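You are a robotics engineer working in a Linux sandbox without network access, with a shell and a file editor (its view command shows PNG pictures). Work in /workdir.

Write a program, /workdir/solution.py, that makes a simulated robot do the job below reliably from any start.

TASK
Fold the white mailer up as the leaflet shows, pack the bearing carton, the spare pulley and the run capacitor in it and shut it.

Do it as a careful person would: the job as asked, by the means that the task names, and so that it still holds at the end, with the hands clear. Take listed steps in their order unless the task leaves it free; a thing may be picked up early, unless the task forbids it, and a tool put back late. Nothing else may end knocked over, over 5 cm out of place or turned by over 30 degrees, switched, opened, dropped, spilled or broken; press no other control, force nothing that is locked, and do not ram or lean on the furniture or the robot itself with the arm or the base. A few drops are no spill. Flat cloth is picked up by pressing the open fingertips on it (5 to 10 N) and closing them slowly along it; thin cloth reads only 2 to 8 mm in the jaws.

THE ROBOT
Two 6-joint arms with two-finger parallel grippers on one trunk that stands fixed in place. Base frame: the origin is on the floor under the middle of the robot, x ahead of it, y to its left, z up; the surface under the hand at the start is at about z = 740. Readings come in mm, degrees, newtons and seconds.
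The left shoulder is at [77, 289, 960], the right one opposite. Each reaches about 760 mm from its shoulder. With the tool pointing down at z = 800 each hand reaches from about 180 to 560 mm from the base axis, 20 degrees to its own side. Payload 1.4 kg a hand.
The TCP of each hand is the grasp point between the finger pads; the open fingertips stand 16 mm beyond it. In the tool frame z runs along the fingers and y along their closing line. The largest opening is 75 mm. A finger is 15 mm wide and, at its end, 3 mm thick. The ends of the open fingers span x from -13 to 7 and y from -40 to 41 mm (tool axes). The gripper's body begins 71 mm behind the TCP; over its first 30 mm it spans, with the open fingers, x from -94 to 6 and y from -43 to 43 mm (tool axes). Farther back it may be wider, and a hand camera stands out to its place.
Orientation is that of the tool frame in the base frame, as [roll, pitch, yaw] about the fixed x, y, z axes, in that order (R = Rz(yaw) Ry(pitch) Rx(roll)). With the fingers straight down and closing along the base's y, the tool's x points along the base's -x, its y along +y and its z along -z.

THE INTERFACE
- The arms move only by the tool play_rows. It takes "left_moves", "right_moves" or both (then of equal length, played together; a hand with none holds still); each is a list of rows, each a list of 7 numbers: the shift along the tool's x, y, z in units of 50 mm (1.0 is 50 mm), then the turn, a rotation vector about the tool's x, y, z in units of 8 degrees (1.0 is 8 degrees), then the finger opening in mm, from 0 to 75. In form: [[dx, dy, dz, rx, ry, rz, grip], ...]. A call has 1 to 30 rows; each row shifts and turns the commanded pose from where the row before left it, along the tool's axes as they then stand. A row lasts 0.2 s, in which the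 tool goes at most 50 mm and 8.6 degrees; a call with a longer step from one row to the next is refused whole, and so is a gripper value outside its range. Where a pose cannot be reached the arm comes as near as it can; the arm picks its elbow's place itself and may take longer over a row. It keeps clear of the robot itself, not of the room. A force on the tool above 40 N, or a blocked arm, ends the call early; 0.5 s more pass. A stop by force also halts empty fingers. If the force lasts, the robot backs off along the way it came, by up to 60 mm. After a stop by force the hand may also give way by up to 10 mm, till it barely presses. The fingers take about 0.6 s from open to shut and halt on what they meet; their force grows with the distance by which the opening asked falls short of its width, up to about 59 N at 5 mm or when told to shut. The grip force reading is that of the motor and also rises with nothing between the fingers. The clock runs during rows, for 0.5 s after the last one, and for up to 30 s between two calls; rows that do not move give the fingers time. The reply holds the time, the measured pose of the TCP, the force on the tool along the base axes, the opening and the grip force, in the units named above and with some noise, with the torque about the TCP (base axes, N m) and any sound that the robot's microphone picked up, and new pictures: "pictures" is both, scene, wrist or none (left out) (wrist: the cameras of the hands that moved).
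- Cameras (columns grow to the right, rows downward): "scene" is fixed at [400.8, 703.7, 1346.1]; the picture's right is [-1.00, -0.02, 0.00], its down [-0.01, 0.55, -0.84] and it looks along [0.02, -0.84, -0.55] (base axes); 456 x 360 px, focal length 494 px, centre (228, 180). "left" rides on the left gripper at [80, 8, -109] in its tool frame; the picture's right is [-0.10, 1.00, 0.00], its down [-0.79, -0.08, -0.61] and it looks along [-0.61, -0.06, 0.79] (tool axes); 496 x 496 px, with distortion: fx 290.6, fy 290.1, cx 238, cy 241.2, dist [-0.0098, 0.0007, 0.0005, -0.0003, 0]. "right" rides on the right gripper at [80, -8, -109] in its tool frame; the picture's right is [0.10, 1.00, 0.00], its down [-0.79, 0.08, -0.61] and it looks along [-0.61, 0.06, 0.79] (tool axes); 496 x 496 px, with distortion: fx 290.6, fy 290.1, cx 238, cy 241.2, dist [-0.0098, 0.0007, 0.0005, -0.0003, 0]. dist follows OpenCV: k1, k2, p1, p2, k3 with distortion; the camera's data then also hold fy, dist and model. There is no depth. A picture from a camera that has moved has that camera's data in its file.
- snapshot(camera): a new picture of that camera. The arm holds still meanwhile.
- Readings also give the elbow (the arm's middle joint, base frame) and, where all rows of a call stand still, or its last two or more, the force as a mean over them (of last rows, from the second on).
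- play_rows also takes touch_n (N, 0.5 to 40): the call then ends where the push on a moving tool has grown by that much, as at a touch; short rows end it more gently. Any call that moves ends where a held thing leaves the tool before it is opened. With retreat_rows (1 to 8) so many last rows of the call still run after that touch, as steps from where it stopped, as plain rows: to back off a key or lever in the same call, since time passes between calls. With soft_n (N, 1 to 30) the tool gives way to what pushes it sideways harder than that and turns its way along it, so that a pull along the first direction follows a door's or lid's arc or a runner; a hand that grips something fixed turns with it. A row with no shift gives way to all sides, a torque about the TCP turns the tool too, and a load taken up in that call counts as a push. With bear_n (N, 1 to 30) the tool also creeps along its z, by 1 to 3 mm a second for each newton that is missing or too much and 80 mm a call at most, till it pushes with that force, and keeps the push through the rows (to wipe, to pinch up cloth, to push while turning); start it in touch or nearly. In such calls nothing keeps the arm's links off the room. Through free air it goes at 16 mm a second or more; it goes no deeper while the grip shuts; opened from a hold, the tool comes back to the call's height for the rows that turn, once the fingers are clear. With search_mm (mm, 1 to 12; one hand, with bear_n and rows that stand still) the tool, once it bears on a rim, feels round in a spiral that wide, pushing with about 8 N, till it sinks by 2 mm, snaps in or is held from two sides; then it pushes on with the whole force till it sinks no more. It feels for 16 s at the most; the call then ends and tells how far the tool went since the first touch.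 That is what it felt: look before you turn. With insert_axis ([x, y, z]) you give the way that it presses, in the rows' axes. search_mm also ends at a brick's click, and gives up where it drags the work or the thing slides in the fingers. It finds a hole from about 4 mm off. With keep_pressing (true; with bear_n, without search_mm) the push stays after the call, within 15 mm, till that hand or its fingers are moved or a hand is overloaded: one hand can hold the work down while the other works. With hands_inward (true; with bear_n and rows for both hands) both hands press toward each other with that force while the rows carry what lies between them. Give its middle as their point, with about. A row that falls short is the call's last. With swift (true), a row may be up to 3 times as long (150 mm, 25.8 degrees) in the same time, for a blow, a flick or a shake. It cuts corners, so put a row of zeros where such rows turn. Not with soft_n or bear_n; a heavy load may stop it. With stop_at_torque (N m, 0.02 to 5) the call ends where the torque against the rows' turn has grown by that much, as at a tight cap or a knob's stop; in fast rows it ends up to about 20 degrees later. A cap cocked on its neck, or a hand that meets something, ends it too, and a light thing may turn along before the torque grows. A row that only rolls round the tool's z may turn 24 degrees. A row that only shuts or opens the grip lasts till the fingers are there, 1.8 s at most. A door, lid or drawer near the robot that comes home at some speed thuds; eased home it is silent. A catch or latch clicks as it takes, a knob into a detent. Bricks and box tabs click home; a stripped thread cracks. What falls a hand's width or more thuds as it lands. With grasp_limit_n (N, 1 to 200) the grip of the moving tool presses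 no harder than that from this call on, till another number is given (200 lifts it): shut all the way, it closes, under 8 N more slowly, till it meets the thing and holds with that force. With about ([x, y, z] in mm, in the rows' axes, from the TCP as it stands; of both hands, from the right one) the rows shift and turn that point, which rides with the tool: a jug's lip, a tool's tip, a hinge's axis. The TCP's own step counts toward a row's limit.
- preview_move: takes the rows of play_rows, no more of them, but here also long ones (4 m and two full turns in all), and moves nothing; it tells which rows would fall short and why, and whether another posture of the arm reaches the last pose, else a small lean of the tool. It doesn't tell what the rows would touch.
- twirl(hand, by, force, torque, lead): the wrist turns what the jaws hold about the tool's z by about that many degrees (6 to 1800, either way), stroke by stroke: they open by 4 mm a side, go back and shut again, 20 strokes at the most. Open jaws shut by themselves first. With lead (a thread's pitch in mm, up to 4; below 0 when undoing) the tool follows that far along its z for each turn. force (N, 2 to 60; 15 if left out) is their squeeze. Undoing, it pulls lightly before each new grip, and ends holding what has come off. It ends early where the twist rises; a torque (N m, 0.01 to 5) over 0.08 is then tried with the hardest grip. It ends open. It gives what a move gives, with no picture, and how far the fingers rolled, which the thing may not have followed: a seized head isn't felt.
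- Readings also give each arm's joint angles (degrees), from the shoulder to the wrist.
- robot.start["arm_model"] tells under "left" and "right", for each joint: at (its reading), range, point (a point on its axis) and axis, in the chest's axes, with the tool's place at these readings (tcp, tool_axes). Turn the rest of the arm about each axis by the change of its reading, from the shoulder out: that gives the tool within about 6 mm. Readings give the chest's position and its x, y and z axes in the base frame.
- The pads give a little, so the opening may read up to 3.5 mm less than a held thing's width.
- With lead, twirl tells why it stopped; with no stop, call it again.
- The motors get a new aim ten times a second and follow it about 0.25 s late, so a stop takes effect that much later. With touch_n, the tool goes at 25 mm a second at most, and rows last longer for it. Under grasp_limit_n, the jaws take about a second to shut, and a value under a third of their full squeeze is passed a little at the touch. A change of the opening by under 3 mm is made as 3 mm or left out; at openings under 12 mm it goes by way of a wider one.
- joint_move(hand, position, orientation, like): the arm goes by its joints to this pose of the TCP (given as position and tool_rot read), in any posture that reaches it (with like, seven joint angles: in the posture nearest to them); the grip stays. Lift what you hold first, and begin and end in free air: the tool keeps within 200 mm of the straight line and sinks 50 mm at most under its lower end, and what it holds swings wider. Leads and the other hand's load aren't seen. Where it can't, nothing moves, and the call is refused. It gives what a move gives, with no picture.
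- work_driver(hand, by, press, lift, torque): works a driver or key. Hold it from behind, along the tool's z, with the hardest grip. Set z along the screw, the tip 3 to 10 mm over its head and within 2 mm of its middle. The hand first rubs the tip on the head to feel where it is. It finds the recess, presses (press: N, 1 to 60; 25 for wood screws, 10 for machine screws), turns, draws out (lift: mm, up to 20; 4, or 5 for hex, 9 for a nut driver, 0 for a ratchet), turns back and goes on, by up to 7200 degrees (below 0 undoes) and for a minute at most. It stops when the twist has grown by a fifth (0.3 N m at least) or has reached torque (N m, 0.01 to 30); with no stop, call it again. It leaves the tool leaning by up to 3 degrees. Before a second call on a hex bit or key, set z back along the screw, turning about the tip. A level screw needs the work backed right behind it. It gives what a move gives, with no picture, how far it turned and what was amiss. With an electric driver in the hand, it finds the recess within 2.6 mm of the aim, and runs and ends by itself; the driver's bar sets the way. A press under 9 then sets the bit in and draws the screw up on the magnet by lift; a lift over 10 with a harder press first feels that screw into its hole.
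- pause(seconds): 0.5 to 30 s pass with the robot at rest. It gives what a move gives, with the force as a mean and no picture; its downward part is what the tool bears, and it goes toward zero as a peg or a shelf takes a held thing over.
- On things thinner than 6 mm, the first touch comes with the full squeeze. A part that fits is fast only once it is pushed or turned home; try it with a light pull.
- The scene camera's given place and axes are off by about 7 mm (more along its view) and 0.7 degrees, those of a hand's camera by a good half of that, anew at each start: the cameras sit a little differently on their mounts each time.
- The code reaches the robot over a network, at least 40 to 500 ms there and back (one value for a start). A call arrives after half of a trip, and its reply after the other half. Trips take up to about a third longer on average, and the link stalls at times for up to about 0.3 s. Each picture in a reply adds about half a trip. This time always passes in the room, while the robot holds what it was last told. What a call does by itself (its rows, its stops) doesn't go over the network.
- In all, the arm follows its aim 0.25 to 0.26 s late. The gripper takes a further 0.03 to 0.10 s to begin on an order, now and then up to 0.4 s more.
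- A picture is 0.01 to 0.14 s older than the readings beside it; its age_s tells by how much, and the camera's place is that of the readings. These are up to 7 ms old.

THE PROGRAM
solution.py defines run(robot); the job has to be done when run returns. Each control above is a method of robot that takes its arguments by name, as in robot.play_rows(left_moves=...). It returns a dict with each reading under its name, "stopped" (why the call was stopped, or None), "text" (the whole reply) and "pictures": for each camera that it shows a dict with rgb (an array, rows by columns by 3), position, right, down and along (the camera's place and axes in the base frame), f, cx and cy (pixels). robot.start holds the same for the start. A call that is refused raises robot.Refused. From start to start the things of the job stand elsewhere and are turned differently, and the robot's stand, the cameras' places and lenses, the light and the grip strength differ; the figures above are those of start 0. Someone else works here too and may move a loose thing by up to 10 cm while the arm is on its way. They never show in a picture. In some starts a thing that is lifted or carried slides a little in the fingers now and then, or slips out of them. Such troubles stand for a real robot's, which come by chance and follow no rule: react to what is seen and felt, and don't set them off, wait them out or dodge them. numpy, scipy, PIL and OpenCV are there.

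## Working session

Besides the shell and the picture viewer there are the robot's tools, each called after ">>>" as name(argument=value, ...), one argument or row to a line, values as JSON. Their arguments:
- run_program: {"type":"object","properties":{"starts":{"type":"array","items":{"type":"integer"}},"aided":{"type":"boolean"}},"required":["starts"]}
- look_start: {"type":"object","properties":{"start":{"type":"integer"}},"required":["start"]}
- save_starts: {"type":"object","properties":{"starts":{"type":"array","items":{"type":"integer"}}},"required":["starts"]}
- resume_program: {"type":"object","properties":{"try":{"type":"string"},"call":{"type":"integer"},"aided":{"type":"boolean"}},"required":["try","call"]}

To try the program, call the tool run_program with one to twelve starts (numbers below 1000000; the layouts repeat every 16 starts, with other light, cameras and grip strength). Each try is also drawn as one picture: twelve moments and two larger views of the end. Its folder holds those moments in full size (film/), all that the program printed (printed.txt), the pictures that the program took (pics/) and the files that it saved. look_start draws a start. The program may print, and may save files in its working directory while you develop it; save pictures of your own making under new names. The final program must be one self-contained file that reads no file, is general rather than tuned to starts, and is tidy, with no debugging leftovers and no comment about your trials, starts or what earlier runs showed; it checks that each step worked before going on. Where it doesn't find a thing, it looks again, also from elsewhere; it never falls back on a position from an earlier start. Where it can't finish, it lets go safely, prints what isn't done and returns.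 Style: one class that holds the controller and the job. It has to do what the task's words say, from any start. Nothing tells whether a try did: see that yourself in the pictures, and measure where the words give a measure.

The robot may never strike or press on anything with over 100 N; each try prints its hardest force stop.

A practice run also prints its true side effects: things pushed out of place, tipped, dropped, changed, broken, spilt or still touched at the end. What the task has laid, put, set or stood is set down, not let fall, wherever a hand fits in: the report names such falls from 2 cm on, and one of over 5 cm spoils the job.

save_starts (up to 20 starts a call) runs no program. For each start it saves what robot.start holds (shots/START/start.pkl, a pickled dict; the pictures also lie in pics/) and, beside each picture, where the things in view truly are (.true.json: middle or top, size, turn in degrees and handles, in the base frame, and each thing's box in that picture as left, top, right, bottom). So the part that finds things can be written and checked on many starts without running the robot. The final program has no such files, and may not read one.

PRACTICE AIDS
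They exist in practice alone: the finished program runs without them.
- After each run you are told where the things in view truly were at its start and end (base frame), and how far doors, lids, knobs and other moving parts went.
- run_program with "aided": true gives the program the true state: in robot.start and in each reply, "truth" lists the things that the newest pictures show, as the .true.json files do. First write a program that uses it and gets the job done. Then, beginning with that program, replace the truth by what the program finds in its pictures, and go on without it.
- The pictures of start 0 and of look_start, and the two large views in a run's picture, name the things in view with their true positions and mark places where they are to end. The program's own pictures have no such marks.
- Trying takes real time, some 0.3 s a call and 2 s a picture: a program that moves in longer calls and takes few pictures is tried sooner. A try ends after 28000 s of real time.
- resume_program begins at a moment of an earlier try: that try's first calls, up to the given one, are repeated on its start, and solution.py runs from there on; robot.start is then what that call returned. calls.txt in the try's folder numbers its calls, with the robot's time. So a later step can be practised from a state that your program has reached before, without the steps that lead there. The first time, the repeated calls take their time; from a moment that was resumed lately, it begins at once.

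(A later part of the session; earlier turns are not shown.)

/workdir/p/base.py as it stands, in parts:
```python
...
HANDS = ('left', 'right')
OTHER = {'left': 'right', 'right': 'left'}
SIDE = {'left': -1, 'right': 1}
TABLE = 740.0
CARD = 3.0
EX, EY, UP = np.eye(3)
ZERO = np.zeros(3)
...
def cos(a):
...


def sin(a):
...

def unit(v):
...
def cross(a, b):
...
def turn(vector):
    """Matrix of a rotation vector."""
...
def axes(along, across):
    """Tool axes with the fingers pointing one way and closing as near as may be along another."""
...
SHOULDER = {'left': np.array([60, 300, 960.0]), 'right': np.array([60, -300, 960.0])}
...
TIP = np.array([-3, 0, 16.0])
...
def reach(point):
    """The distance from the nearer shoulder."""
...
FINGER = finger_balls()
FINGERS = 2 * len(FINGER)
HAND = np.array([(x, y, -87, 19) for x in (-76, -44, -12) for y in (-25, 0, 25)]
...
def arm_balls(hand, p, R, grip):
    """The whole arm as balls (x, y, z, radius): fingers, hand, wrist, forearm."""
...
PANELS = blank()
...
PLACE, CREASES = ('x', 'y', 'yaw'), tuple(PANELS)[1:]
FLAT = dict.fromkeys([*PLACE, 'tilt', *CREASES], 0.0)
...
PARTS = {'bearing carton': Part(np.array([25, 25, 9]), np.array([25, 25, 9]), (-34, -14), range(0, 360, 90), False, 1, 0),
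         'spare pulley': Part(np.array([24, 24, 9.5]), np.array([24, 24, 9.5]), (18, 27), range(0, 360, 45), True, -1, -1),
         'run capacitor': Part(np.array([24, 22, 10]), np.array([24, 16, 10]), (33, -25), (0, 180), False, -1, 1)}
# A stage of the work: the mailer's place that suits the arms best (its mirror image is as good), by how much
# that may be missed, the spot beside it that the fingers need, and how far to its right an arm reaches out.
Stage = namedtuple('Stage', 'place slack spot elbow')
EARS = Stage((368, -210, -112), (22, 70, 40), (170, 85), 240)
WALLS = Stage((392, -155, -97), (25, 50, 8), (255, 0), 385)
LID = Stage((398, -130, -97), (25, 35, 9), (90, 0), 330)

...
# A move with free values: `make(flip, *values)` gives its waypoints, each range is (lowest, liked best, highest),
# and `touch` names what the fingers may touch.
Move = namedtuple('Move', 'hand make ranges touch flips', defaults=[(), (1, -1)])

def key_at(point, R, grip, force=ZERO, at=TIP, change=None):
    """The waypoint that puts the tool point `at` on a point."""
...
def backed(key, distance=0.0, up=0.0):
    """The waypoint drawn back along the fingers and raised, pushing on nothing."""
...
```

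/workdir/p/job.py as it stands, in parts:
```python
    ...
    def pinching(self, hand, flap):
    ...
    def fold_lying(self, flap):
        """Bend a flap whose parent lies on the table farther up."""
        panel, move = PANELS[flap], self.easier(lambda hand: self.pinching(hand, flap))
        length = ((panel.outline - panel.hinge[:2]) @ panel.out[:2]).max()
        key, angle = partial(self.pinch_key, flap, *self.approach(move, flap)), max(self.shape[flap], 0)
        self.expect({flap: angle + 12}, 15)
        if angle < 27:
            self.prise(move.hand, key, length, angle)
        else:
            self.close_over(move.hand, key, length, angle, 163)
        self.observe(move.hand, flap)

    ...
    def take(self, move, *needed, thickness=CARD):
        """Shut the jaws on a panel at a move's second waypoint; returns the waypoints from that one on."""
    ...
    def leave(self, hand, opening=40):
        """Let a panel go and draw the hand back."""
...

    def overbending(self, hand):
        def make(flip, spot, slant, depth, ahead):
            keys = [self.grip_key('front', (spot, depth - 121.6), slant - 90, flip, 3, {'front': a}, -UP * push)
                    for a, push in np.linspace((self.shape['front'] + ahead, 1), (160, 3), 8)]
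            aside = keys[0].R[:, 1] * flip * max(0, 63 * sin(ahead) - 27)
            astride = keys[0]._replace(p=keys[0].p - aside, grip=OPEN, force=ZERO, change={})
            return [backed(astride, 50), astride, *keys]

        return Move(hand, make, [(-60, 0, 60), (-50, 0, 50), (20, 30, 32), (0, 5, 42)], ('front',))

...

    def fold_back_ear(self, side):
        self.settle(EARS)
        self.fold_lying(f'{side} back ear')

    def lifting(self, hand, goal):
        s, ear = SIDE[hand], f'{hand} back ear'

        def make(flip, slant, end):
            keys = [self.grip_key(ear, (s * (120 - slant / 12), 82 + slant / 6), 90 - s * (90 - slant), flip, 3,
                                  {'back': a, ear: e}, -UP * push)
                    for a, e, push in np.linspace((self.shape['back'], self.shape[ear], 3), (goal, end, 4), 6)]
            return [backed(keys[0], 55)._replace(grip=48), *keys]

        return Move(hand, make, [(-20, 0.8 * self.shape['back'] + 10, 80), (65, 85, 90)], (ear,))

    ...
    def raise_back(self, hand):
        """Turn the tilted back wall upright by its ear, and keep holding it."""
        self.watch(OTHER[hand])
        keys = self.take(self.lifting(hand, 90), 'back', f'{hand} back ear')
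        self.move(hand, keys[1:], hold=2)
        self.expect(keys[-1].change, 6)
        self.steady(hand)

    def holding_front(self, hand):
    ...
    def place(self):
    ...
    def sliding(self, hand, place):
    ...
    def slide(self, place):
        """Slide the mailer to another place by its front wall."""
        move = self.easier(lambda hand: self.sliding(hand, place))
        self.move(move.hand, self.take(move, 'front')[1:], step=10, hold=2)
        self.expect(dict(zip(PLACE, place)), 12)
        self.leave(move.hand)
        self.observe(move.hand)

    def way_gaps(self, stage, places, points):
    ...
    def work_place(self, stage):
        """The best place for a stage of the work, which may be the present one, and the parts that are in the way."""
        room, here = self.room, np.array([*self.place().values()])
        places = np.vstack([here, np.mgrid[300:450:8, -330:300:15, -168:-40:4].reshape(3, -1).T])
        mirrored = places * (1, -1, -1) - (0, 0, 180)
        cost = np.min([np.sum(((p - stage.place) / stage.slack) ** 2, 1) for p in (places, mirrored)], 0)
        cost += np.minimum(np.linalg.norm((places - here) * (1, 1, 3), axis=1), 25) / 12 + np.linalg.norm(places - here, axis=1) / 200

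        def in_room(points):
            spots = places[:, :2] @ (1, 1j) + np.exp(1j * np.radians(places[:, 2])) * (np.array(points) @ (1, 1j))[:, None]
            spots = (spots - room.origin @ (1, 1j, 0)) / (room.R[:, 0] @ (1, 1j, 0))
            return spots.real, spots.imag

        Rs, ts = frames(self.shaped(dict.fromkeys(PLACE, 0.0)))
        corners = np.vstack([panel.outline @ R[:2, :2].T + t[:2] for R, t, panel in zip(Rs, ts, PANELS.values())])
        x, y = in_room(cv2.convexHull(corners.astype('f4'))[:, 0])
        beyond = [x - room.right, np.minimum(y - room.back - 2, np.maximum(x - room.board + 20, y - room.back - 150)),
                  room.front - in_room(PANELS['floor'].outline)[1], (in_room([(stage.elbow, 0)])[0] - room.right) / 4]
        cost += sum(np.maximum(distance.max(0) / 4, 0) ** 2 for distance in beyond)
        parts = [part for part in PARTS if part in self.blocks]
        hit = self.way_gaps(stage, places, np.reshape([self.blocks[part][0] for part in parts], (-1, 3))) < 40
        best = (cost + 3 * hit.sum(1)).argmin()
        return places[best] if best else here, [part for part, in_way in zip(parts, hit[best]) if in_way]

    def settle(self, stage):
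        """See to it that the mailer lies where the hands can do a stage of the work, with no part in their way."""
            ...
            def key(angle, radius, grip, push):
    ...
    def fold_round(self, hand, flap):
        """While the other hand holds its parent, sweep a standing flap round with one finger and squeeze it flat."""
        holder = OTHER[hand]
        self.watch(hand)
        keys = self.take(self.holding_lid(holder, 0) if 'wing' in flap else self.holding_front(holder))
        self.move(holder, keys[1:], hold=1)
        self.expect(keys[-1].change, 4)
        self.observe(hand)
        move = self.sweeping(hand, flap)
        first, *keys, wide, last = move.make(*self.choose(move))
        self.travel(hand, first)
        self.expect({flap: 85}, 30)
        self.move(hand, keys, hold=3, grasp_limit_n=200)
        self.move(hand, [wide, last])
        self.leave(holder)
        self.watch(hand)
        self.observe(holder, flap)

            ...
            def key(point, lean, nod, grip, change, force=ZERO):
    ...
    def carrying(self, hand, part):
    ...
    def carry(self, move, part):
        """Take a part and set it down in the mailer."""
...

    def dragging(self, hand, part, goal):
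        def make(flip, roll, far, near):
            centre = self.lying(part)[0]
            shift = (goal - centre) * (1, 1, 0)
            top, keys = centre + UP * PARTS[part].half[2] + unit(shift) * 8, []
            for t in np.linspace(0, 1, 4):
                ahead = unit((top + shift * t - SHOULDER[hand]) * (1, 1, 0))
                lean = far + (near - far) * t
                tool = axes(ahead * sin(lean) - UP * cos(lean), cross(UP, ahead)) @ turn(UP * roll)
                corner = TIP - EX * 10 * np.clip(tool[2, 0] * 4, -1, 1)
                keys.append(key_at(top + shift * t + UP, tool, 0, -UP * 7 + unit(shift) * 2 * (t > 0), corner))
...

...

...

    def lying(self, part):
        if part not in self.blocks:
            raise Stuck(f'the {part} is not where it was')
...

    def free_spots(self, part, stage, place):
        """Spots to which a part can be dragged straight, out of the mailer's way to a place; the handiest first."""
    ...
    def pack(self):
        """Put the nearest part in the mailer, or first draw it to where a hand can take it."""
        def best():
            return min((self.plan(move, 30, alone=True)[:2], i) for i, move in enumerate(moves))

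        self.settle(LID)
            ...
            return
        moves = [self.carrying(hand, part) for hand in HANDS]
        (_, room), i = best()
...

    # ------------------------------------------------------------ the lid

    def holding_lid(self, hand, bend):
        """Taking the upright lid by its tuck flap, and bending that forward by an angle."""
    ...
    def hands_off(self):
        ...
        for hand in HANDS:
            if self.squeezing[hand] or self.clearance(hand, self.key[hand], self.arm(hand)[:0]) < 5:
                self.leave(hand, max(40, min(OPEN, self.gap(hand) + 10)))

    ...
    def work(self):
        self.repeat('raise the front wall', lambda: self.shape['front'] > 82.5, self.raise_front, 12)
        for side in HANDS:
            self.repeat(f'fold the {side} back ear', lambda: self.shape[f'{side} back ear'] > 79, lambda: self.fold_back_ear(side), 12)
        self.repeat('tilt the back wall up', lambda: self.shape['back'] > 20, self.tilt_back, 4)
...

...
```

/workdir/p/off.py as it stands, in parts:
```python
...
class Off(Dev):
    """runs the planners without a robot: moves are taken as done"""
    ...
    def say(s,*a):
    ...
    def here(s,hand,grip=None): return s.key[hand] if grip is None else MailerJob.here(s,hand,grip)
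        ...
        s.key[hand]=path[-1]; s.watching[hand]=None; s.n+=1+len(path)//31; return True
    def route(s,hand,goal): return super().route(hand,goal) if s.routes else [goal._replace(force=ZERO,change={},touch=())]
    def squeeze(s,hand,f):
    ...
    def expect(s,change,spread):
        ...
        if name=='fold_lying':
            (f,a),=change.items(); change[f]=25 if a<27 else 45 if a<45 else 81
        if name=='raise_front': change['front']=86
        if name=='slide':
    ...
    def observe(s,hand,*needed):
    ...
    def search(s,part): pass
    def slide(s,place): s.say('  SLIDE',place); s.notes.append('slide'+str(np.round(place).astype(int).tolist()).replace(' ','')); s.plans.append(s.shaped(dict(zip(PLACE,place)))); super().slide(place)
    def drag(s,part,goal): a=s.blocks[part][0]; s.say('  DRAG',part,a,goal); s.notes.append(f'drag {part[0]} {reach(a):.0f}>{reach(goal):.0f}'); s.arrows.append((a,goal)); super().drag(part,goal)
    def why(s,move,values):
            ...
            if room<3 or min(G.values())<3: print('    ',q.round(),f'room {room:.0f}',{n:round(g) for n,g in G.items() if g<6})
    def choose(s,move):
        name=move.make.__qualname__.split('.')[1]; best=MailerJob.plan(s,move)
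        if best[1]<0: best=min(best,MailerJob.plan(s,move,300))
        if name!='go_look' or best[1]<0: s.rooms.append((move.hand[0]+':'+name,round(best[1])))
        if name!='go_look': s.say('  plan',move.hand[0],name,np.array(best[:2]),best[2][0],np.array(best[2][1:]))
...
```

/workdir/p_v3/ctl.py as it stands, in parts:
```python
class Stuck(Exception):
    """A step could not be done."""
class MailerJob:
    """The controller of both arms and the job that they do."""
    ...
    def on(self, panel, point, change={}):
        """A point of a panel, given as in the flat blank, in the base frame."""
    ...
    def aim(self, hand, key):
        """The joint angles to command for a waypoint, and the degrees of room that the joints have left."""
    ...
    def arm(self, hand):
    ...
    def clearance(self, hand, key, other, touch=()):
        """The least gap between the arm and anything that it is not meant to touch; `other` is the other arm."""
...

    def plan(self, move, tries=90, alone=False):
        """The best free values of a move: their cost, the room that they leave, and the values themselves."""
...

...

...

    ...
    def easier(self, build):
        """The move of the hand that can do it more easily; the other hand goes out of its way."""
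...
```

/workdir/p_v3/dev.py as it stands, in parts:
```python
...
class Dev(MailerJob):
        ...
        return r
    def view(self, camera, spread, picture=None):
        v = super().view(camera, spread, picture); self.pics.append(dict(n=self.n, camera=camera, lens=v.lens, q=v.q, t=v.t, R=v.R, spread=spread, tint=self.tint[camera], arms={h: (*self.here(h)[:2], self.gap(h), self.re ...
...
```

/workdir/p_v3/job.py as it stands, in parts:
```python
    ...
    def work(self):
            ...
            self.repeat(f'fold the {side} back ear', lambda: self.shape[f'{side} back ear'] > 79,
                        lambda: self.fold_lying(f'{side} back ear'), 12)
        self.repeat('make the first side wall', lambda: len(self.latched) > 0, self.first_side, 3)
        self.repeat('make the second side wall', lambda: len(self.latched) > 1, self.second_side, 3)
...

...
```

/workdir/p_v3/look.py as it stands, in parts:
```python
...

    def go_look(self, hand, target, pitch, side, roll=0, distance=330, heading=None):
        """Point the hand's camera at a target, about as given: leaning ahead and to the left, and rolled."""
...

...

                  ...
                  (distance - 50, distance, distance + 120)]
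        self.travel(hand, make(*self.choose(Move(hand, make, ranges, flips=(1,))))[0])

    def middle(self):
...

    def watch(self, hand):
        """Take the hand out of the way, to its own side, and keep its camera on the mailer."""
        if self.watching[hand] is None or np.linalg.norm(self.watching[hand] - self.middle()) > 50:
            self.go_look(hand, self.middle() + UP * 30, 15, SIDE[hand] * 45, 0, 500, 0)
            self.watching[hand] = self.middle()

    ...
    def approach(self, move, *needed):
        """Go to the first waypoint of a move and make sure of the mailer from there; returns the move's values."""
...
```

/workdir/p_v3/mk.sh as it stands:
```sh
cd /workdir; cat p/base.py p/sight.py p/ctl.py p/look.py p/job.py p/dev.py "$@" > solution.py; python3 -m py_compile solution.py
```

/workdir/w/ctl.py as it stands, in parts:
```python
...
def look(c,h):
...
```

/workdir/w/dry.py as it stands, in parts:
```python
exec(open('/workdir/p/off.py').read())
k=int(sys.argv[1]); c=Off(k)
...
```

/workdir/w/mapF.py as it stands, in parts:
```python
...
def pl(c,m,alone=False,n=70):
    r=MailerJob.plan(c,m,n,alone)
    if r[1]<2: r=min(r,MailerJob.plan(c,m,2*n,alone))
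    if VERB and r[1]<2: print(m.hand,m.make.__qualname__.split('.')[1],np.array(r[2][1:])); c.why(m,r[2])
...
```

View /workdir/w/v.png

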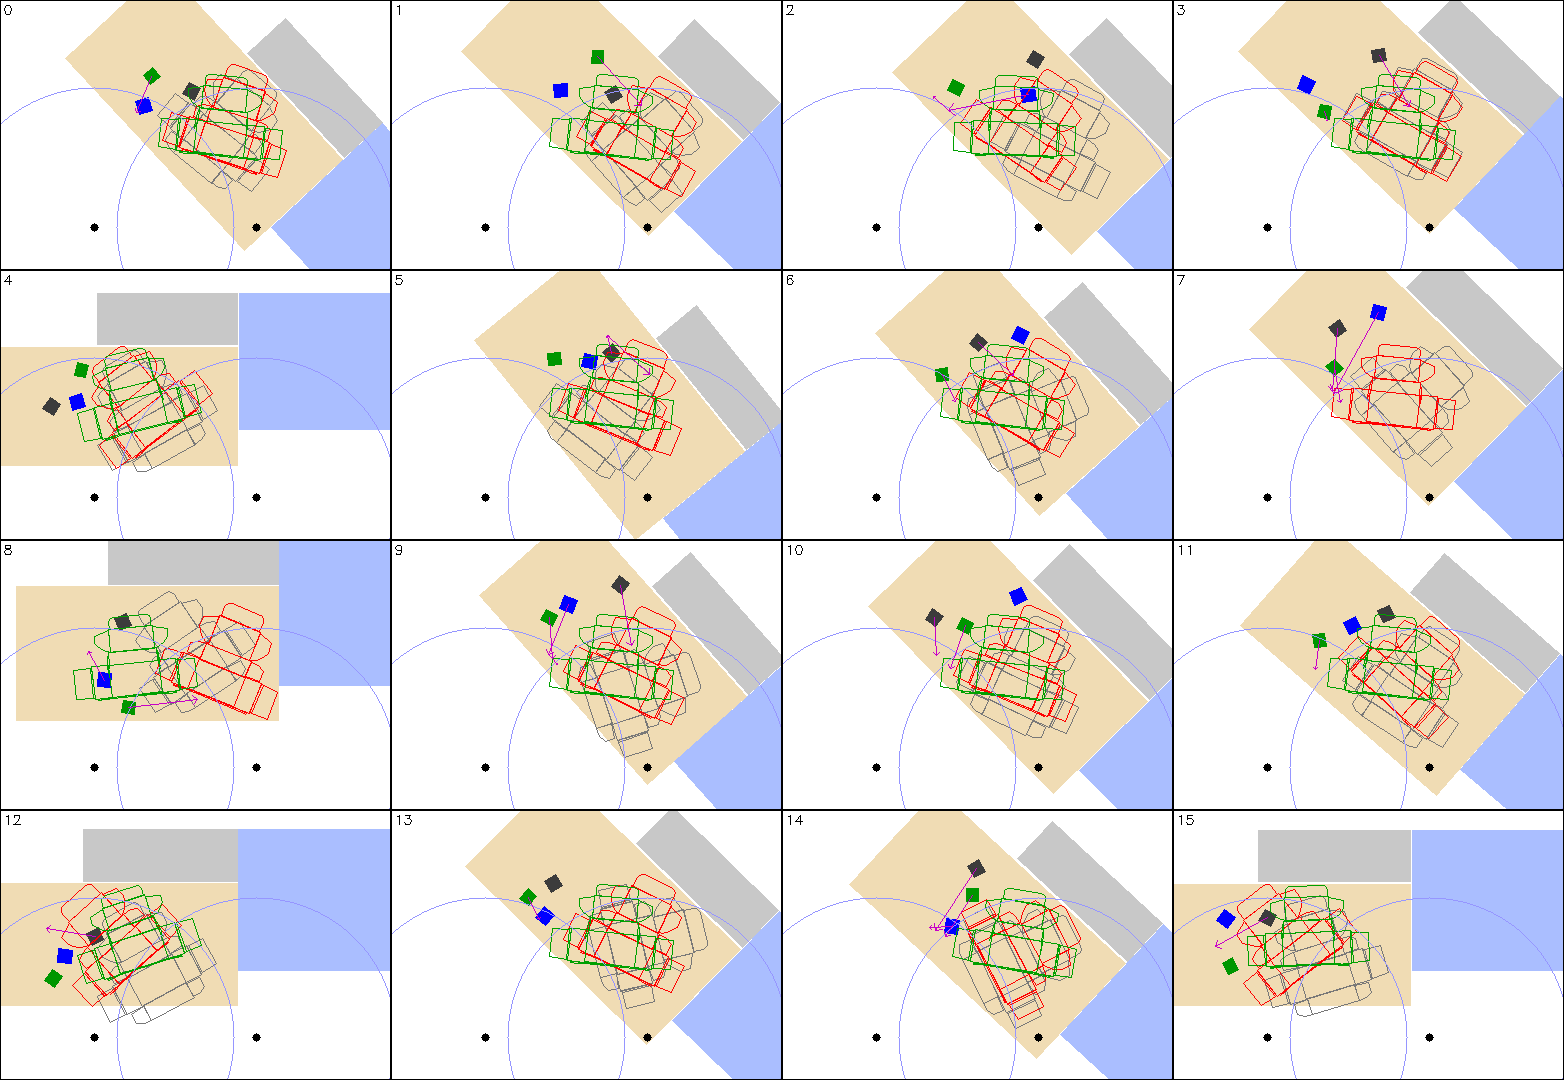

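```bash
cd /workdir; cat > w/t1.py <<'EOF'
exec(open('/workdir/w/mapF.py').read().split('if __name__')[0])
for k in (2,10,12,15):
    c=Off(k,True,False); print(k,np.array([*c.place().values()]))
    for f in (25,50):
        c.shape['front']=f
        for h in HANDS:
            m=c.overbending(h); r=MailerJob.plan(c,m,150,True); print(' ',f,h,np.array(r[:2]),np.array(r[2]))
            if r[1]<0 and f==25 and h==('right' if k<12 else 'left'): c.why(m,r[2])
    c.shape['front']=0
    for h in HANDS:
        m=c.pinching(h,'front'); r=MailerJob.plan(c,m,150,True); print('  pinch',h,np.array(r[:2]),np.array(r[2]))
        if k>11: c.why(m,r[2])
EOF
python3 w/t1.py | sed 's/  */ /g'| cut -c1-150
```

```text
2 [ 319.5 -342.9 -118. ]
 25 left [128927.6 -81.1] [ -1. -60. -50. 32. 21.6]
 25 right [16295. -22.5] [ -1. 6.3 -25.3 20. 42. ]
 [ 40. 15. 48. 45. -29. -12.] room 37 {'plank': -9, 'arm': -12}
 [ 34. 22. 54. 29. -31. -19.] room 31 {'plank': -13}
 [ 31. 21. 53. 29. -31. -22.] room 32 {'plank': -5}
 [ 1. 72. -17. 95. -0. -75.] room -7 {}
 [ -0. 86. -36. 110. 1. -82.] room -22 {'lw/b15': -26, 'table': -27, 'bear': 4}
 50 left [129698.2 -81.1] [ -1. -60. -50. 32. 0.]
 50 right [5578.6 -13.8] [ -1. -60. 32.5 20. 41.4]
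 pinch left [158983.8 -102.5] [ 1. -60. 25.]
 pinch right [ 7.4 15. ] [ 1. -13.3 13.8]
10 [ 326.6 -221.6 -115. ]
 25 left [35329.6 -43.9] [ -1. -60. -50. 21.7 25.4]
 25 right [21086.2 -24.7] [ -1. 21.4 -25.2 26.7 42. ]
 [ 56. 30. 28. 56. -25. 2.] room 32 {'plank': -6}
 [ 52. 34. 35. 44. -26. -3.] room 44 {'plank': -19}
 [ 49. 33. 34. 44. -27. -5.] room 44 {'plank': -10}
 [ 17. 74. -23. 97. 11. -68.] room -9 {}
 [ 16. 89. -42. 112. 13. -78.] room -24 {'lw/b15': -29, 'table': -29}
 50 left [34637.1 -42.9] [ -1. -60. -50. 24.3 8.3]
 50 right [2330.6 -9.5] [ -1. -60. 32.9 20. 39.5]
 pinch left [41659.7 -56.6] [ 1. -60. 25.]
 pinch right [ 4.6 15.2] [ 1. 0.3 12.8]
12 [271.2 70.5 -61.1]
 25 left [30187.6 -28.8] [ 1. 50.2 1.7 20.8 42. ]
 [-76. 41. -4. 61. 22. -17.] room 27 {'plank': -20}
 [-73. 44. 2. 51. 22. -14.] room 35 {'plank': -33, 'arm': 5}
 [-71. 43. 3. 50. 22. -12.] room 35 {'rfe/b-29': 3, 'plank': -27, 'arm': -2}
 [-64. 39. 6. 47. 10. -4.] room 37 {'rfe/b-9': 3, 'plank': -16, 'arm': 2}
 [-32. 92. -56. 108. -53. 61.] room -20 {'rw/b15': -10, 'table': -7}
 25 right [29917.8 -37.9] [ 1. 33.1 45.5 20. 42. ]
 50 left [4106.2 -8.7] [ 1. 60. -5.5 24.4 42. ]
 50 right [27496.1 -38. ] [ 1. 36.6 42.8 27.5 22.1]
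 pinch left [4561.4 -12.7] [ -1. 60. -15.]
 [-61. 23. 20. 31. -2. -0.] room 44 {'plank': -11}
 [-64. 39. 29. 18. -2. -4.] room 49 {'plank': -17}
 pinch right [472.8 -3.1] [-1. 60. 25.]
 [ 39. 19. 37. 31. 25. 102.] room 16 {'plank': 1}
 [ 40. 35. 50. 13. 14. 104.] room 14 {'plank': -1}
 [ 36. 91. -51. 91. 22. 99.] room -3 {}
15 [285.3 83.9 -73.2]
 25 left [46738.9 -34.5] [ 1. 60. -2.4 20.1 42. ]
 [-78. 29. 16. 45. 23. -4.] room 42 {'plank': -23}
 [-74. 34. 19. 35. 23. -0.] room 44 {'plank': -39}
 [-72. 33. 19. 35. 23. 2.] room 44 {'rfe/b-13': 3, 'plank': -36}
 [-64. 32. 18. 37. 9. 9.] room 43 {'rfe/b-13': 3, 'plank': -12}
 [-35. 78. -41. 94. -43. 54.] room -6 {'rfe/b-33': 3}
 [-33. 102. -76. 122. -48. 68.] room -34 {'rw/b15': -8, 'table': -5}
 25 right [24917.5 -35. ] [ 1. 60. 44.1 20.5 42. ]
 50 left [5780. -15.7] [ 1. 60. -18.7 25.2 42. ]
 50 right [16464.5 -30.4] [ 1. 60. 37.9 22.6 35.3]
 pinch left [3991.1 -10.3] [-1. 60. 10.4]
 [-62. 40. -2. 63. 0. 12.] room 25 {'plank': -14, 'arm': -5}
 [-65. 52. 6. 43. -2. 9.] room 37 {'plank': -11}
 [-39. 92. -59. 90. -25. 54.] room -2 {}
 pinch right [2564.9 -6.3] [-1. 60. 25.]
 [ 45. 16. 42. 22. 23. 120.] room -2 {'plank': -10}
 [ 47. 34. 55. 6. 14. 124.] room -6 {'plank': 0}
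 [ 42. 40. 40. 18. 15. 120.] room -2 {}
```

```bash
cd /workdir; cat > w/mapE.py <<'EOF'
exec(open('/workdir/w/mapF.py').read().split('if __name__')[0])
def stageE(c,place):
    c.shape={**FLAT,**dict(zip(PLACE,place))}; R=[pl(c,c.pinching(h,'front'),True,25)[1] for h in HANDS]
    return ''.join('-' if r<0 else str(min(9,int(r))) for r in R)
c=Off(0,True,False); c.blocks={}
for yaw in eval(sys.argv[1]):
    for x in (280,310,340,370,400,430): print(yaw,x,*[stageE(c,(x,y,yaw)) for y in (80,20,-40,-100,-160,-220,-280,-340)],flush=True)
EOF
(python3 w/mapE.py "(-90,-105,-120)" > w/m1.txt &  python3 w/mapE.py "(-135,-150,-165)" > w/m2.txt; wait); paste w/m1.txt w/m2.txt
```

```text
-90 280 -- -- -- -- -- -- -- --	-135 280 5- -- -9 -8 -9 -9 -9 -9
-90 310 -- -- -- -- -- -- -- --	-135 310 16 -8 -9 -9 -9 -9 -9 -9
-90 340 7- 77 66 -6 -9 -9 -9 -9	-135 340 16 -9 -9 -9 -9 -9 -9 -9
-90 370 6- 5- -6 -6 -6 -7 -8 -7	-135 370 -7 -9 -9 -9 -9 -9 -9 -9
-90 400 6- -- -3 -6 -6 -5 -4 -5	-135 400 -8 -8 -9 -9 -9 -9 -9 -8
-90 430 -- -- -- -- -- -- -- --	-135 430 -7 -9 -9 -8 -9 -9 -9 -5
-105 280 -- -- -- -- -- -- -- --	-150 280 2- -6 -7 -9 -9 -9 -9 -9
-105 310 91 95 26 -7 -6 -9 -9 -9	-150 310 65 -9 -9 -9 -9 -9 -9 -9
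-105 340 67 59 -9 -9 -9 -9 -9 -9	-150 340 69 -9 -9 -9 -9 -9 -9 -9
-105 370 07 -6 -8 -6 -9 -9 -9 -8	-150 370 49 -9 -9 -9 -9 -9 -9 -9
-105 400 -1 -6 -6 -7 -6 -7 -6 -5	-150 400 -6 -9 -9 -9 -9 -9 -9 -9
-105 430 -- -- -2 -6 -6 -6 -2 --	-150 430 -7 -8 -9 -9 -9 -9 -9 -9
-120 280 7- 8- -- -1 -5 -9 -9 -9	-165 280 63 18 -9 -9 -9 -9 -9 -9
-120 310 69 09 -8 -9 -9 -9 -9 -9	-165 310 66 09 -9 -9 -9 -9 -9 -9
-120 340 16 -6 -8 -9 -9 -9 -9 -9	-165 340 76 19 -9 -9 -9 -9 -9 -9
-120 370 -7 -7 -9 -9 -9 -9 -9 -9	-165 370 77 19 -9 -9 -9 -9 -9 -9
-120 400 -6 -6 -7 -6 -9 -9 -6 -6	-165 400 76 -7 -9 -9 -9 -9 -9 -9
-120 430 -6 -6 -6 -6 -7 -6 -5 -6	-165 430 37 -8 -9 -9 -9 -9 -9 -9
```

```bash
cd /workdir; python3 - <<'EOF'
def sub(f,a,b,cnt=1):
    s=open(f).read(); assert s.count(a)>=1,(f,a); open(f,'w').write(s.replace(a,b,cnt))
s=open('p/job.py').read()
a=s.index('    def overbending(self'); b=s.index('    def fold_back_ear')
s=s[:a]+s[b:]
a=s.index('    def fold_back_ear'); b=s.index('    def lifting(')
s=s[:a]+s[b:]
s=s.replace('''        """Bend a flap whose parent lies on the table farther up."""
        panel, move''','''        """Bend a flap whose parent lies on the table farther up."""
        if flap != 'front':
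            self.settle(EARS)
        elif max(self.plan(self.pinching(hand, flap), 40, alone=True)[1] for hand in HANDS) < 3:
            self.settle(FRONT)
        panel, move''')
s=s.replace("lambda: self.fold_back_ear(side), 12)","\n                        lambda: self.fold_lying(f'{side} back ear'), 12)").replace("> 79, \n","> 79,\n")
s=s.replace("self.raise_front, 12)","lambda: self.fold_lying('front'), 14)")
s=s.replace('''        self.expect({flap: angle + 12}, 15)
''','''        self.expect({flap: angle + 12 if angle < 27 else max(angle, 70)}, 15)
        if flap == 'front' and angle > 27:
            self.expect({'left front ear': -8, 'right front ear': -8}, 15)
''')
s=s.replace('''        """Slide the mailer to another place by its front wall."""
        move = self.easier(lambda hand: self.sliding(hand, place))
        self.move(move.hand, self.take(move, 'front')[1:], step=10, hold=2)
        self.expect(dict(zip(PLACE, place)), 12)
        self.leave(move.hand)
        self.observe(move.hand)
''','''        """Slide the mailer to another place by its front wall or, while that is down, with a fingertip on its floor."""
        if self.shape['front'] < 60:
            hand = self.draw_along('floor', np.r_[place[:2], TABLE])
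        else:
            move = self.easier(lambda hand: self.sliding(hand, place))
            hand = move.hand
            self.move(hand, self.take(move, 'front')[1:], step=10, hold=2)
            self.leave(hand)
        self.expect(dict(zip(PLACE, place)), 12)
        self.observe(hand)
''')
s=s.replace('''        mirrored = places''','''        if self.shape['front'] < 60:
            places[:, 2] = here[2]
        mirrored = places''')
a=s.index('    def dragging('); b=s.index('    def lying(')
s=s[:a]+'''    def dragging(self, hand, thing, goal):
        def make(flip, roll, far, near):
            top = self.on(thing, (0, 10, CARD / 2)) if thing in PANELS else self.lying(thing)[0] + UP * PARTS[thing].half[2]
            shift, keys = (goal - (self.on(thing, ZERO) if thing in PANELS else top)) * (1, 1, 0), []
            for t in np.linspace(0, 1, 4):
                ahead = unit((top + shift * t - SHOULDER[hand]) * (1, 1, 0))
                lean = far + (near - far) * t
                tool = axes(ahead * sin(lean) - UP * cos(lean), cross(UP, ahead)) @ turn(UP * roll)
                corner = TIP - EX * 10 * np.clip(tool[2, 0] * 4, -1, 1)
                keys.append(key_at(top + shift * t + unit(shift) * 8 + UP, tool, 0, -UP * 7 + unit(shift) * 2 * (t > 0), corner))
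            return [backed(keys[0], 20, 40)._replace(grip=30), *keys, backed(keys[-1], 20, 40)._replace(grip=30)]

        return Move(hand, make, [(-110, 0, 110), (0, 25, 70), (0, 25, 50)], (thing, 'table'), (1,))

    def draw_along(self, thing, goal):
        """Draw a part or a panel along the table with the fingertips pressed on its top; returns the hand that did."""
        move = self.easier(lambda hand: self.dragging(hand, thing, goal))
        hand, keys = move.hand, move.make(*self.approach(move))
        self.expect({}, 0)
        self.move(hand, [backed(keys[1], 0, 8), keys[1]], hold=1)
        self.move(hand, keys[2:-1], hold=1)
        self.move(hand, [backed(keys[-2]), keys[-1]], step=15)
        return hand

    def drag(self, part, goal):
        hand = self.draw_along(part, goal)
        self.blocks[part] = goal, *self.blocks[part][1:]
        self.observe(hand)

'''+s[b:]
open('p/job.py','w').write(s)
sub('p/base.py','EARS = Stage','FRONT = Stage((360, -150, -135), (25, 120, 100), (0, -125), 0)\nEARS = Stage')
sub('p/off.py','''            (f,a),=change.items(); change[f]=25 if a<27 else 45 if a<45 else 81
        if name=='raise_front': change['front']=86''','''            for f,a in change.items():
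                if a>0: change[f]=28 if a<27 else 86 if f=='front' else 81''')
EOF
for k in 0 4 14 7; do python3 w/dry.py $k > w/d$k.txt 2>&1 & if [ $k = 4 ]; then wait; fi; done; wait; for k in 0 4 14 7; do echo "--- $k"; grep -B1 '^    ' w/d$k.txt | sed 's/  */ /g' | cut -c1-140 | head -24; tail -1 w/d$k.txt; done
```

```text
--- 0
 plan r carrying [10847.2 -20. ] (180, -1) [36.4 -8.5]
 [44. 40. -1. 15. -2. 3.] room 33 {'arm': -22}
 [ 44. 44. -12. 21. -2. 3.] room 28 {'arm': -24}
 [ 23. 20. 51. -5. -13. 26.] room 34 {'ri/b-4': 2}
['slide[364,-180,-108]', 'slide[388,-165,-96]', 'drag r 634>501'] 304 24.47218942642212
--- 4
 plan r rolling [10866.7 -21.5] -1 [-19.9 40. -3.5 36. ]
 [11. 55. -9. 51. 40. -7.] room 29 {'besi': -25}
 [13. 57. -8. 47. 40. -4.] room 30 {'besi': -20}
 [29. 54. -2. 22. 57. 21.] room 31 {'rw/b2': -3}
 [35. 43. 11. 11. 34. 32.] room 39 {'rw/b2': 2}
 [34. 45. 12. 12. 33. 30.] room 40 {'rw/b2': 1}
 [ 54. 39. 17. 7. -22. 34.] room 43 {'front/b-24': 2}
 [ 53. 38. 18. 6. -22. 33.] room 43 {'front/b-24': 2}
 [ 53. 41. 21. 9. -20. 33.] room 44 {'front/b-24': 2}
 [ 53. 37. 18. 5. -22. 33.] room 43 {'front/b-24': 2}
['slide[348,75,-52]', 'slide[372,135,-76]'] 295 28.5087411403656
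--- 14
 plan r rolling [12870.9 -26.4] -1 [-20. 40. 8.9 20. ]
 [-49. 45. 11. 55. 37. -43.] room 33 {'leaf': -28, 'besi': -30}
 [-47. 45. 15. 49. 37. -40.] room 39 {'leaf': -19, 'besi': -15}
 [-43. 42. 22. 42. 39. -35.] room 45 {'leaf': -2}
['slide[348,-165,-152]', 'drag b 538>498', 'slide[372,-210,-100]', 'slide[396,-135,-96]', 'drag r 618>499', 'drag s 698>498'] 332 30.236609935760498
--- 7
 plan l dragging [2473.1 -13.5] 1 [100.2 70. 45.8]
 [-34. 91. -61. -10. 3. 99.] room 0 {}
 [-34. 107. -73. -0. 3. 97.] room -13 {'table': 1}
--
 plan r carrying [575.2 0.9] (270, -1) [27.8 -0. ]
 [ 40. 55. -14. 26. 16. -34.] room 27 {'lo/b11': -3}
 [ 40. 47. -22. 41. 16. -34.] room 23 {'arm': -3}
 [ 33. 27. 39. 3. -17. 35.] room 46 {'li/b-24': 0}
['slide[388,-165,-96]', 'drag r 578>490', 'drag s 707>504', 'drag b 740>500'] 318 28.872684001922607
```

```bash
cd /workdir; python3 - <<'EOF'
def sub(f,a,b,cnt=1):
    s=open(f).read(); assert s.count(a)>=1,(f,a); open(f,'w').write(s.replace(a,b,cnt))
s=open('p/ctl.py').read()
a=s.index('    def plan(self'); b=s.index('    def route(')
s=s[:a]+'''    def plan(self, move, tries=90, other=NOTHING):
        """The best free values of a move: their cost, the room that they leave, and the values themselves."""
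        hand, (low, liked, high) = move.hand, np.array(move.ranges, float).T

        def judge(flip, values):
            keys = move.make(flip, *values)
            rooms = np.array([self.aim(hand, key)[1] for key in keys])
            gaps = np.array([self.clearance(hand, key, other, move.touch) for key in keys])
            cost = np.sum(np.maximum(7 - rooms, 0) ** 2) + np.sum(np.maximum(12 - gaps, 0) ** 2) / 4
            cost += 8 * np.sum(np.maximum(2 - rooms, 0) ** 2 + np.maximum(2 - gaps, 0) ** 2)
            cost += 30 * np.sum(((values - liked) / (high - low + 1e-9)) ** 2)
            return cost, min(rooms.min(), gaps.min() + 4), (flip, *values)

        def improved(best, spreads):
            for spread in spreads:
                if best[0] > 1:
                    flip, *values = best[2]
                    step = self.random.normal(0, spread, len(low)) * (high - low) * (self.random.random(len(low)) < 0.7)
                    best = min(best, judge(flip, np.clip(values + step, low, high)))
            return best

        found = [judge(flip, liked) for flip in move.flips] + [judge(hint[0], np.array(hint[1:])) for hint in move.hints]
        if min(found)[0] > 1:
            found = [improved(best, np.geomspace(0.6, 0.2, tries // 3)) for best in sorted(found)[:4]]
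        return improved(min(found), np.geomspace(0.25, 0.02, tries))

    def choose(self, move, avoid=NOTHING):
        """The best values of a move, clear of the other arm; raises Stuck where none leave room."""
        other = np.vstack([self.arm(OTHER[move.hand]), avoid])
        best = self.plan(move, other=other)
        if best[1] < 2:
            best = min(best, self.plan(move, 300, other))
        if best[1] < 0:
            raise Stuck(f'the {move.hand} hand has no room')
        return best[2]

    def easiest(self, build):
        """For the hand that can do a move more easily: the cost, the room, and the move with its best values."""
        (cost, room, values), move = min((self.plan(move, 45), move) for move in map(build, HANDS))
        return cost, room, move._replace(hints=[values])

    def make_way(self, move):
        """Take the other hand out of the way of a move."""
        values = move.hints[0] if move.hints else self.plan(move, 45)[2]
        self.watch(OTHER[move.hand], np.vstack([arm_balls(move.hand, *key[:3])[FINGERS:] for key in move.make(*values)]))
        return move._replace(hints=[values])

    def easier(self, build):
        return self.make_way(self.easiest(build)[2])

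'''+s[b:]
open('p/ctl.py','w').write(s)
sub('p/base.py',"""# and `touch` names what the fingers may touch.
Move = namedtuple('Move', 'hand make ranges touch flips', defaults=[(), (1, -1)])""","""# `touch` names what the fingers may touch, and `hints` are values that were found good before.
Move = namedtuple('Move', 'hand make ranges touch flips hints', defaults=[(), (1, -1), ()])""")
sub('p/base.py','FINGERS = 2','NOTHING = np.zeros((0, 4))\nFINGERS = 2')
sub('p/look.py','distance=330, heading=None):','distance=330, heading=None, avoid=NOTHING):')
sub('p/look.py','flips=(1,))))[0])','flips=(1,)), avoid))[0])')
sub('p/look.py','def watch(self, hand):','def watch(self, hand, avoid=NOTHING):')
sub('p/look.py','''        if self.watching[hand] is None or np.linalg.norm(self.watching[hand] - self.middle()) > 50:
            self.go_look(hand, self.middle() + UP * 30, 15, SIDE[hand] * 45, 0, 500, 0)
            self.watching[hand] = self.middle()''','''        moved = self.watching[hand] is None or np.linalg.norm(self.watching[hand] - self.middle()) > 50
        if moved or self.clearance(hand, self.key[hand], avoid) < 12:
            try:
                self.go_look(hand, self.middle() + UP * 30, 15, SIDE[hand] * 45, 0, 500, 0, avoid)
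            except Stuck:
                self.go_look(hand, SHOULDER[hand] + (330, -SIDE[hand] * 30, -220), 0, 0, 0, 440, 0)
            self.watching[hand] = self.middle()''')
J='p/job.py'
sub(J,"elif max(self.plan(self.pinching(hand, flap), 40, alone=True)[1] for hand in HANDS) < 3:","elif self.easiest(lambda hand: self.pinching(hand, flap))[1] < 3:")
sub(J,'''        self.watch(OTHER[hand])
        keys = self.take(self.lifting(hand, 90), 'back',''','''        keys = self.take(self.make_way(self.lifting(hand, 90)), 'back',''')
sub(J,'''        self.watch(hand)
        keys = self.take(self.holding_lid(holder, 0) if 'wing' in flap else self.holding_front(holder))''','''        keys = self.take(self.make_way(self.holding_lid(holder, 0) if 'wing' in flap else self.holding_front(holder)))''')
s=open(J).read()
a=s.index("        moves = [self.carrying(hand, part)"); b=s.index("    # ------------------------------------------------------------ the lid")
s=s[:a]+'''        _, room, move = self.easiest(build)
        if room > 2:
            return self.carry(self.make_way(move), part)
        spots, tried = self.free_spots(part, LID, np.array([*self.place().values()])), []
        while spots and len(tried) < 5 and (not tried or min(tried)[0][1] < 3):
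            self.blocks[part] = spots[0], *block[1:]
            tried.append((self.easiest(build)[:2], tuple(spots[0])))
            spots = [spot for spot in spots if np.linalg.norm(spot - spots[0]) > 50]
        self.blocks[part] = block
        if not tried:
            raise Stuck(f'there is no free place for the {part}')
        self.drag(part, np.array(min(tried)[1]))

'''+s[b:]
s=s.replace('''        def best():
            return min((self.plan(move, 30, alone=True)[:2], i) for i, move in enumerate(moves))
''','''        def build(hand):
            return self.carrying(hand, part)
''')
s=s.replace('''        beyond = [x - room.right, np.minimum(y - room.back - 2, np.maximum(x - room.board + 20, y - room.back - 150)),
                  room.front - in_room(PANELS['floor'].outline)[1], (in_room([(stage.elbow, 0)])[0] - room.right) / 4]''','''        wrist = in_room([(stage.wrist, 0)])
        beyond = [x - room.right, np.minimum(y - room.back - 2, np.maximum(x - room.board + 20, y - room.back - 150)),
                  room.front - in_room(PANELS['floor'].outline)[1], (wrist[0] + 45 - room.right) / 2, (wrist[1] + 35 - room.back) / 2]''')
s=s.replace('''        best = (cost + 3 * hit.sum(1)).argmin()
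''','''        hit |= [stage is EARS and reach(self.blocks[part][0]) > 705 for part in parts]
        best = (cost + 3 * hit.sum(1)).argmin()
''').replace("hit |= [stage is EARS and reach(self.blocks[part][0]) > 705 for part in parts]","hit |= np.array([stage is EARS and reach(self.blocks[part][0]) > 705 for part in parts], bool)")
s=s.replace("self.arm(hand)[:0]) < 5","NOTHING) < 5")
open(J,'w').write(s)
sub('p/base.py',"place slack spot elbow","place slack spot wrist")
sub('p/base.py',"how far to its right an arm reaches out","how far to its right the wrist goes")
sub('p/base.py',"(170, 85), 240)","(170, 85), 200)"); sub('p/base.py',"(90, 0), 330)","(90, 0), 280)")
sub('p/off.py','''    def choose(s,move):
        name=move.make.__qualname__.split('.')[1]; best=MailerJob.plan(s,move)
        if best[1]<0: best=min(best,MailerJob.plan(s,move,300))
''','''    def choose(s,move,avoid=NOTHING):
        name=move.make.__qualname__.split('.')[1]; other=np.vstack([s.arm(OTHER[move.hand]),avoid]); best=s.plan(move,other=other)
        if best[1]<2: best=min(best,s.plan(move,300,other))
        if name=='go_look' and best[1]<0 and len(avoid): s.notes.append('farpark'); raise Stuck('park')
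''')
s=open('p/dev.py').read()
a=s.index('    def choose('); b=s.index('    def view(')
s=s[:a]+'''    def choose(self, move, avoid=NOTHING):
        name = move.make.__qualname__.split('.')[1]; v = super().choose(move, avoid)
        if name != 'go_look':
            keys = move.make(*v); o = self.arm(OTHER[move.hand])
            self.say('  plan', move.hand[0], name, f'q{min(self.aim(move.hand, k)[1] for k in keys):.0f} gap{min(self.clearance(move.hand, k, o, move.touch) for k in keys):.0f}', v[0], np.array(v[1:]).round())
        return v
    def slide(self, place): self.say('  SLIDE', self.n, np.round(place)); super().slide(place)
    def drag(self, part, goal): self.say('  DRAG', self.n, part, self.blocks[part][0][:2].round(), goal[:2].round()); super().drag(part, goal)
'''+s[b:]
open('p/dev.py','w').write(s)
sub('p/off.py',"s.say('  SLIDE',place); ",""); sub('p/off.py',"s.say('  DRAG',part,a,goal); ","")
sub('w/mapF.py',"r=MailerJob.plan(c,m,n,alone)\n    if r[1]<2: r=min(r,MailerJob.plan(c,m,2*n,alone))","o=NOTHING if alone else c.arm(OTHER[m.hand]); r=c.plan(m,n,o)\n    if r[1]<2: r=min(r,c.plan(m,2*n,o))")
EOF
time python3 w/dryall.py "range(16)" r
```

```text
0 ok 297 slide[364,-180,-108] slide[388,-150,-96] drag r 634>497 | l:carrying2
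1 ok 303 slide[332,-255,-120] slide[388,-165,-96] drag r 691>499 | r:lifting0
2 ok 318 drag b 537>547 slide[364,-225,-124] slide[388,-210,-92] slide[404,-135,-96] | 
3 ok 312 slide[388,-195,-120] slide[396,-180,-92] slide[396,-135,-96] drag s 696>497 | r:dragging2
4 ok 299 slide[348,75,-52] slide[364,180,-72] slide[396,135,-84] | l:sweeping-5 l:rolling-7
5 ok 311 drag s 589>653 slide[348,-195,-112] slide[388,-150,-100] | r:lifting2
6 ok 311 slide[364,-210,-120] slide[388,-165,-96] drag r 555>504 drag s 651>505 | 
7 ok 315 drag s 707>541 drag b 740>636 slide[396,-165,-96] drag r 578>490 | 
8 ok 310 slide[372,-150,-116] drag b 387>491 slide[388,150,-84] drag r 330>411 | 
9 ok 327 drag s 714>531 slide[364,-210,-116] slide[388,-195,-96] slide[396,-135,-96] drag b 703>509 | 
10 ok 304 slide[364,-210,-112] slide[388,-165,-96] drag r 627>502 | 
11 ok 306 slide[356,-165,-132] slide[388,-150,-96] drag r 548>501 | 
12 ok 334 slide[332,0,-61] drag s 428>489 slide[364,180,-48] drag b 383>433 slide[388,195,-80] slide[396,135,-84] | 
13 ok 292 slide[372,-210,-116] slide[388,-150,-96] | l:carrying2
15 ok 335 slide[332,60,-73] drag s 490>443 slide[364,165,-48] drag r 364>345 slide[388,195,-80] slide[396,135,-84] | 
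14 ok 342 slide[348,-165,-152] drag b 538>499 drag r 618>533 slide[388,-150,-96] drag r 533>494 drag r 494>468 drag s 698>498 | 
real	3m43.048s
user	7m13.022s
sys	0m5.776s
```

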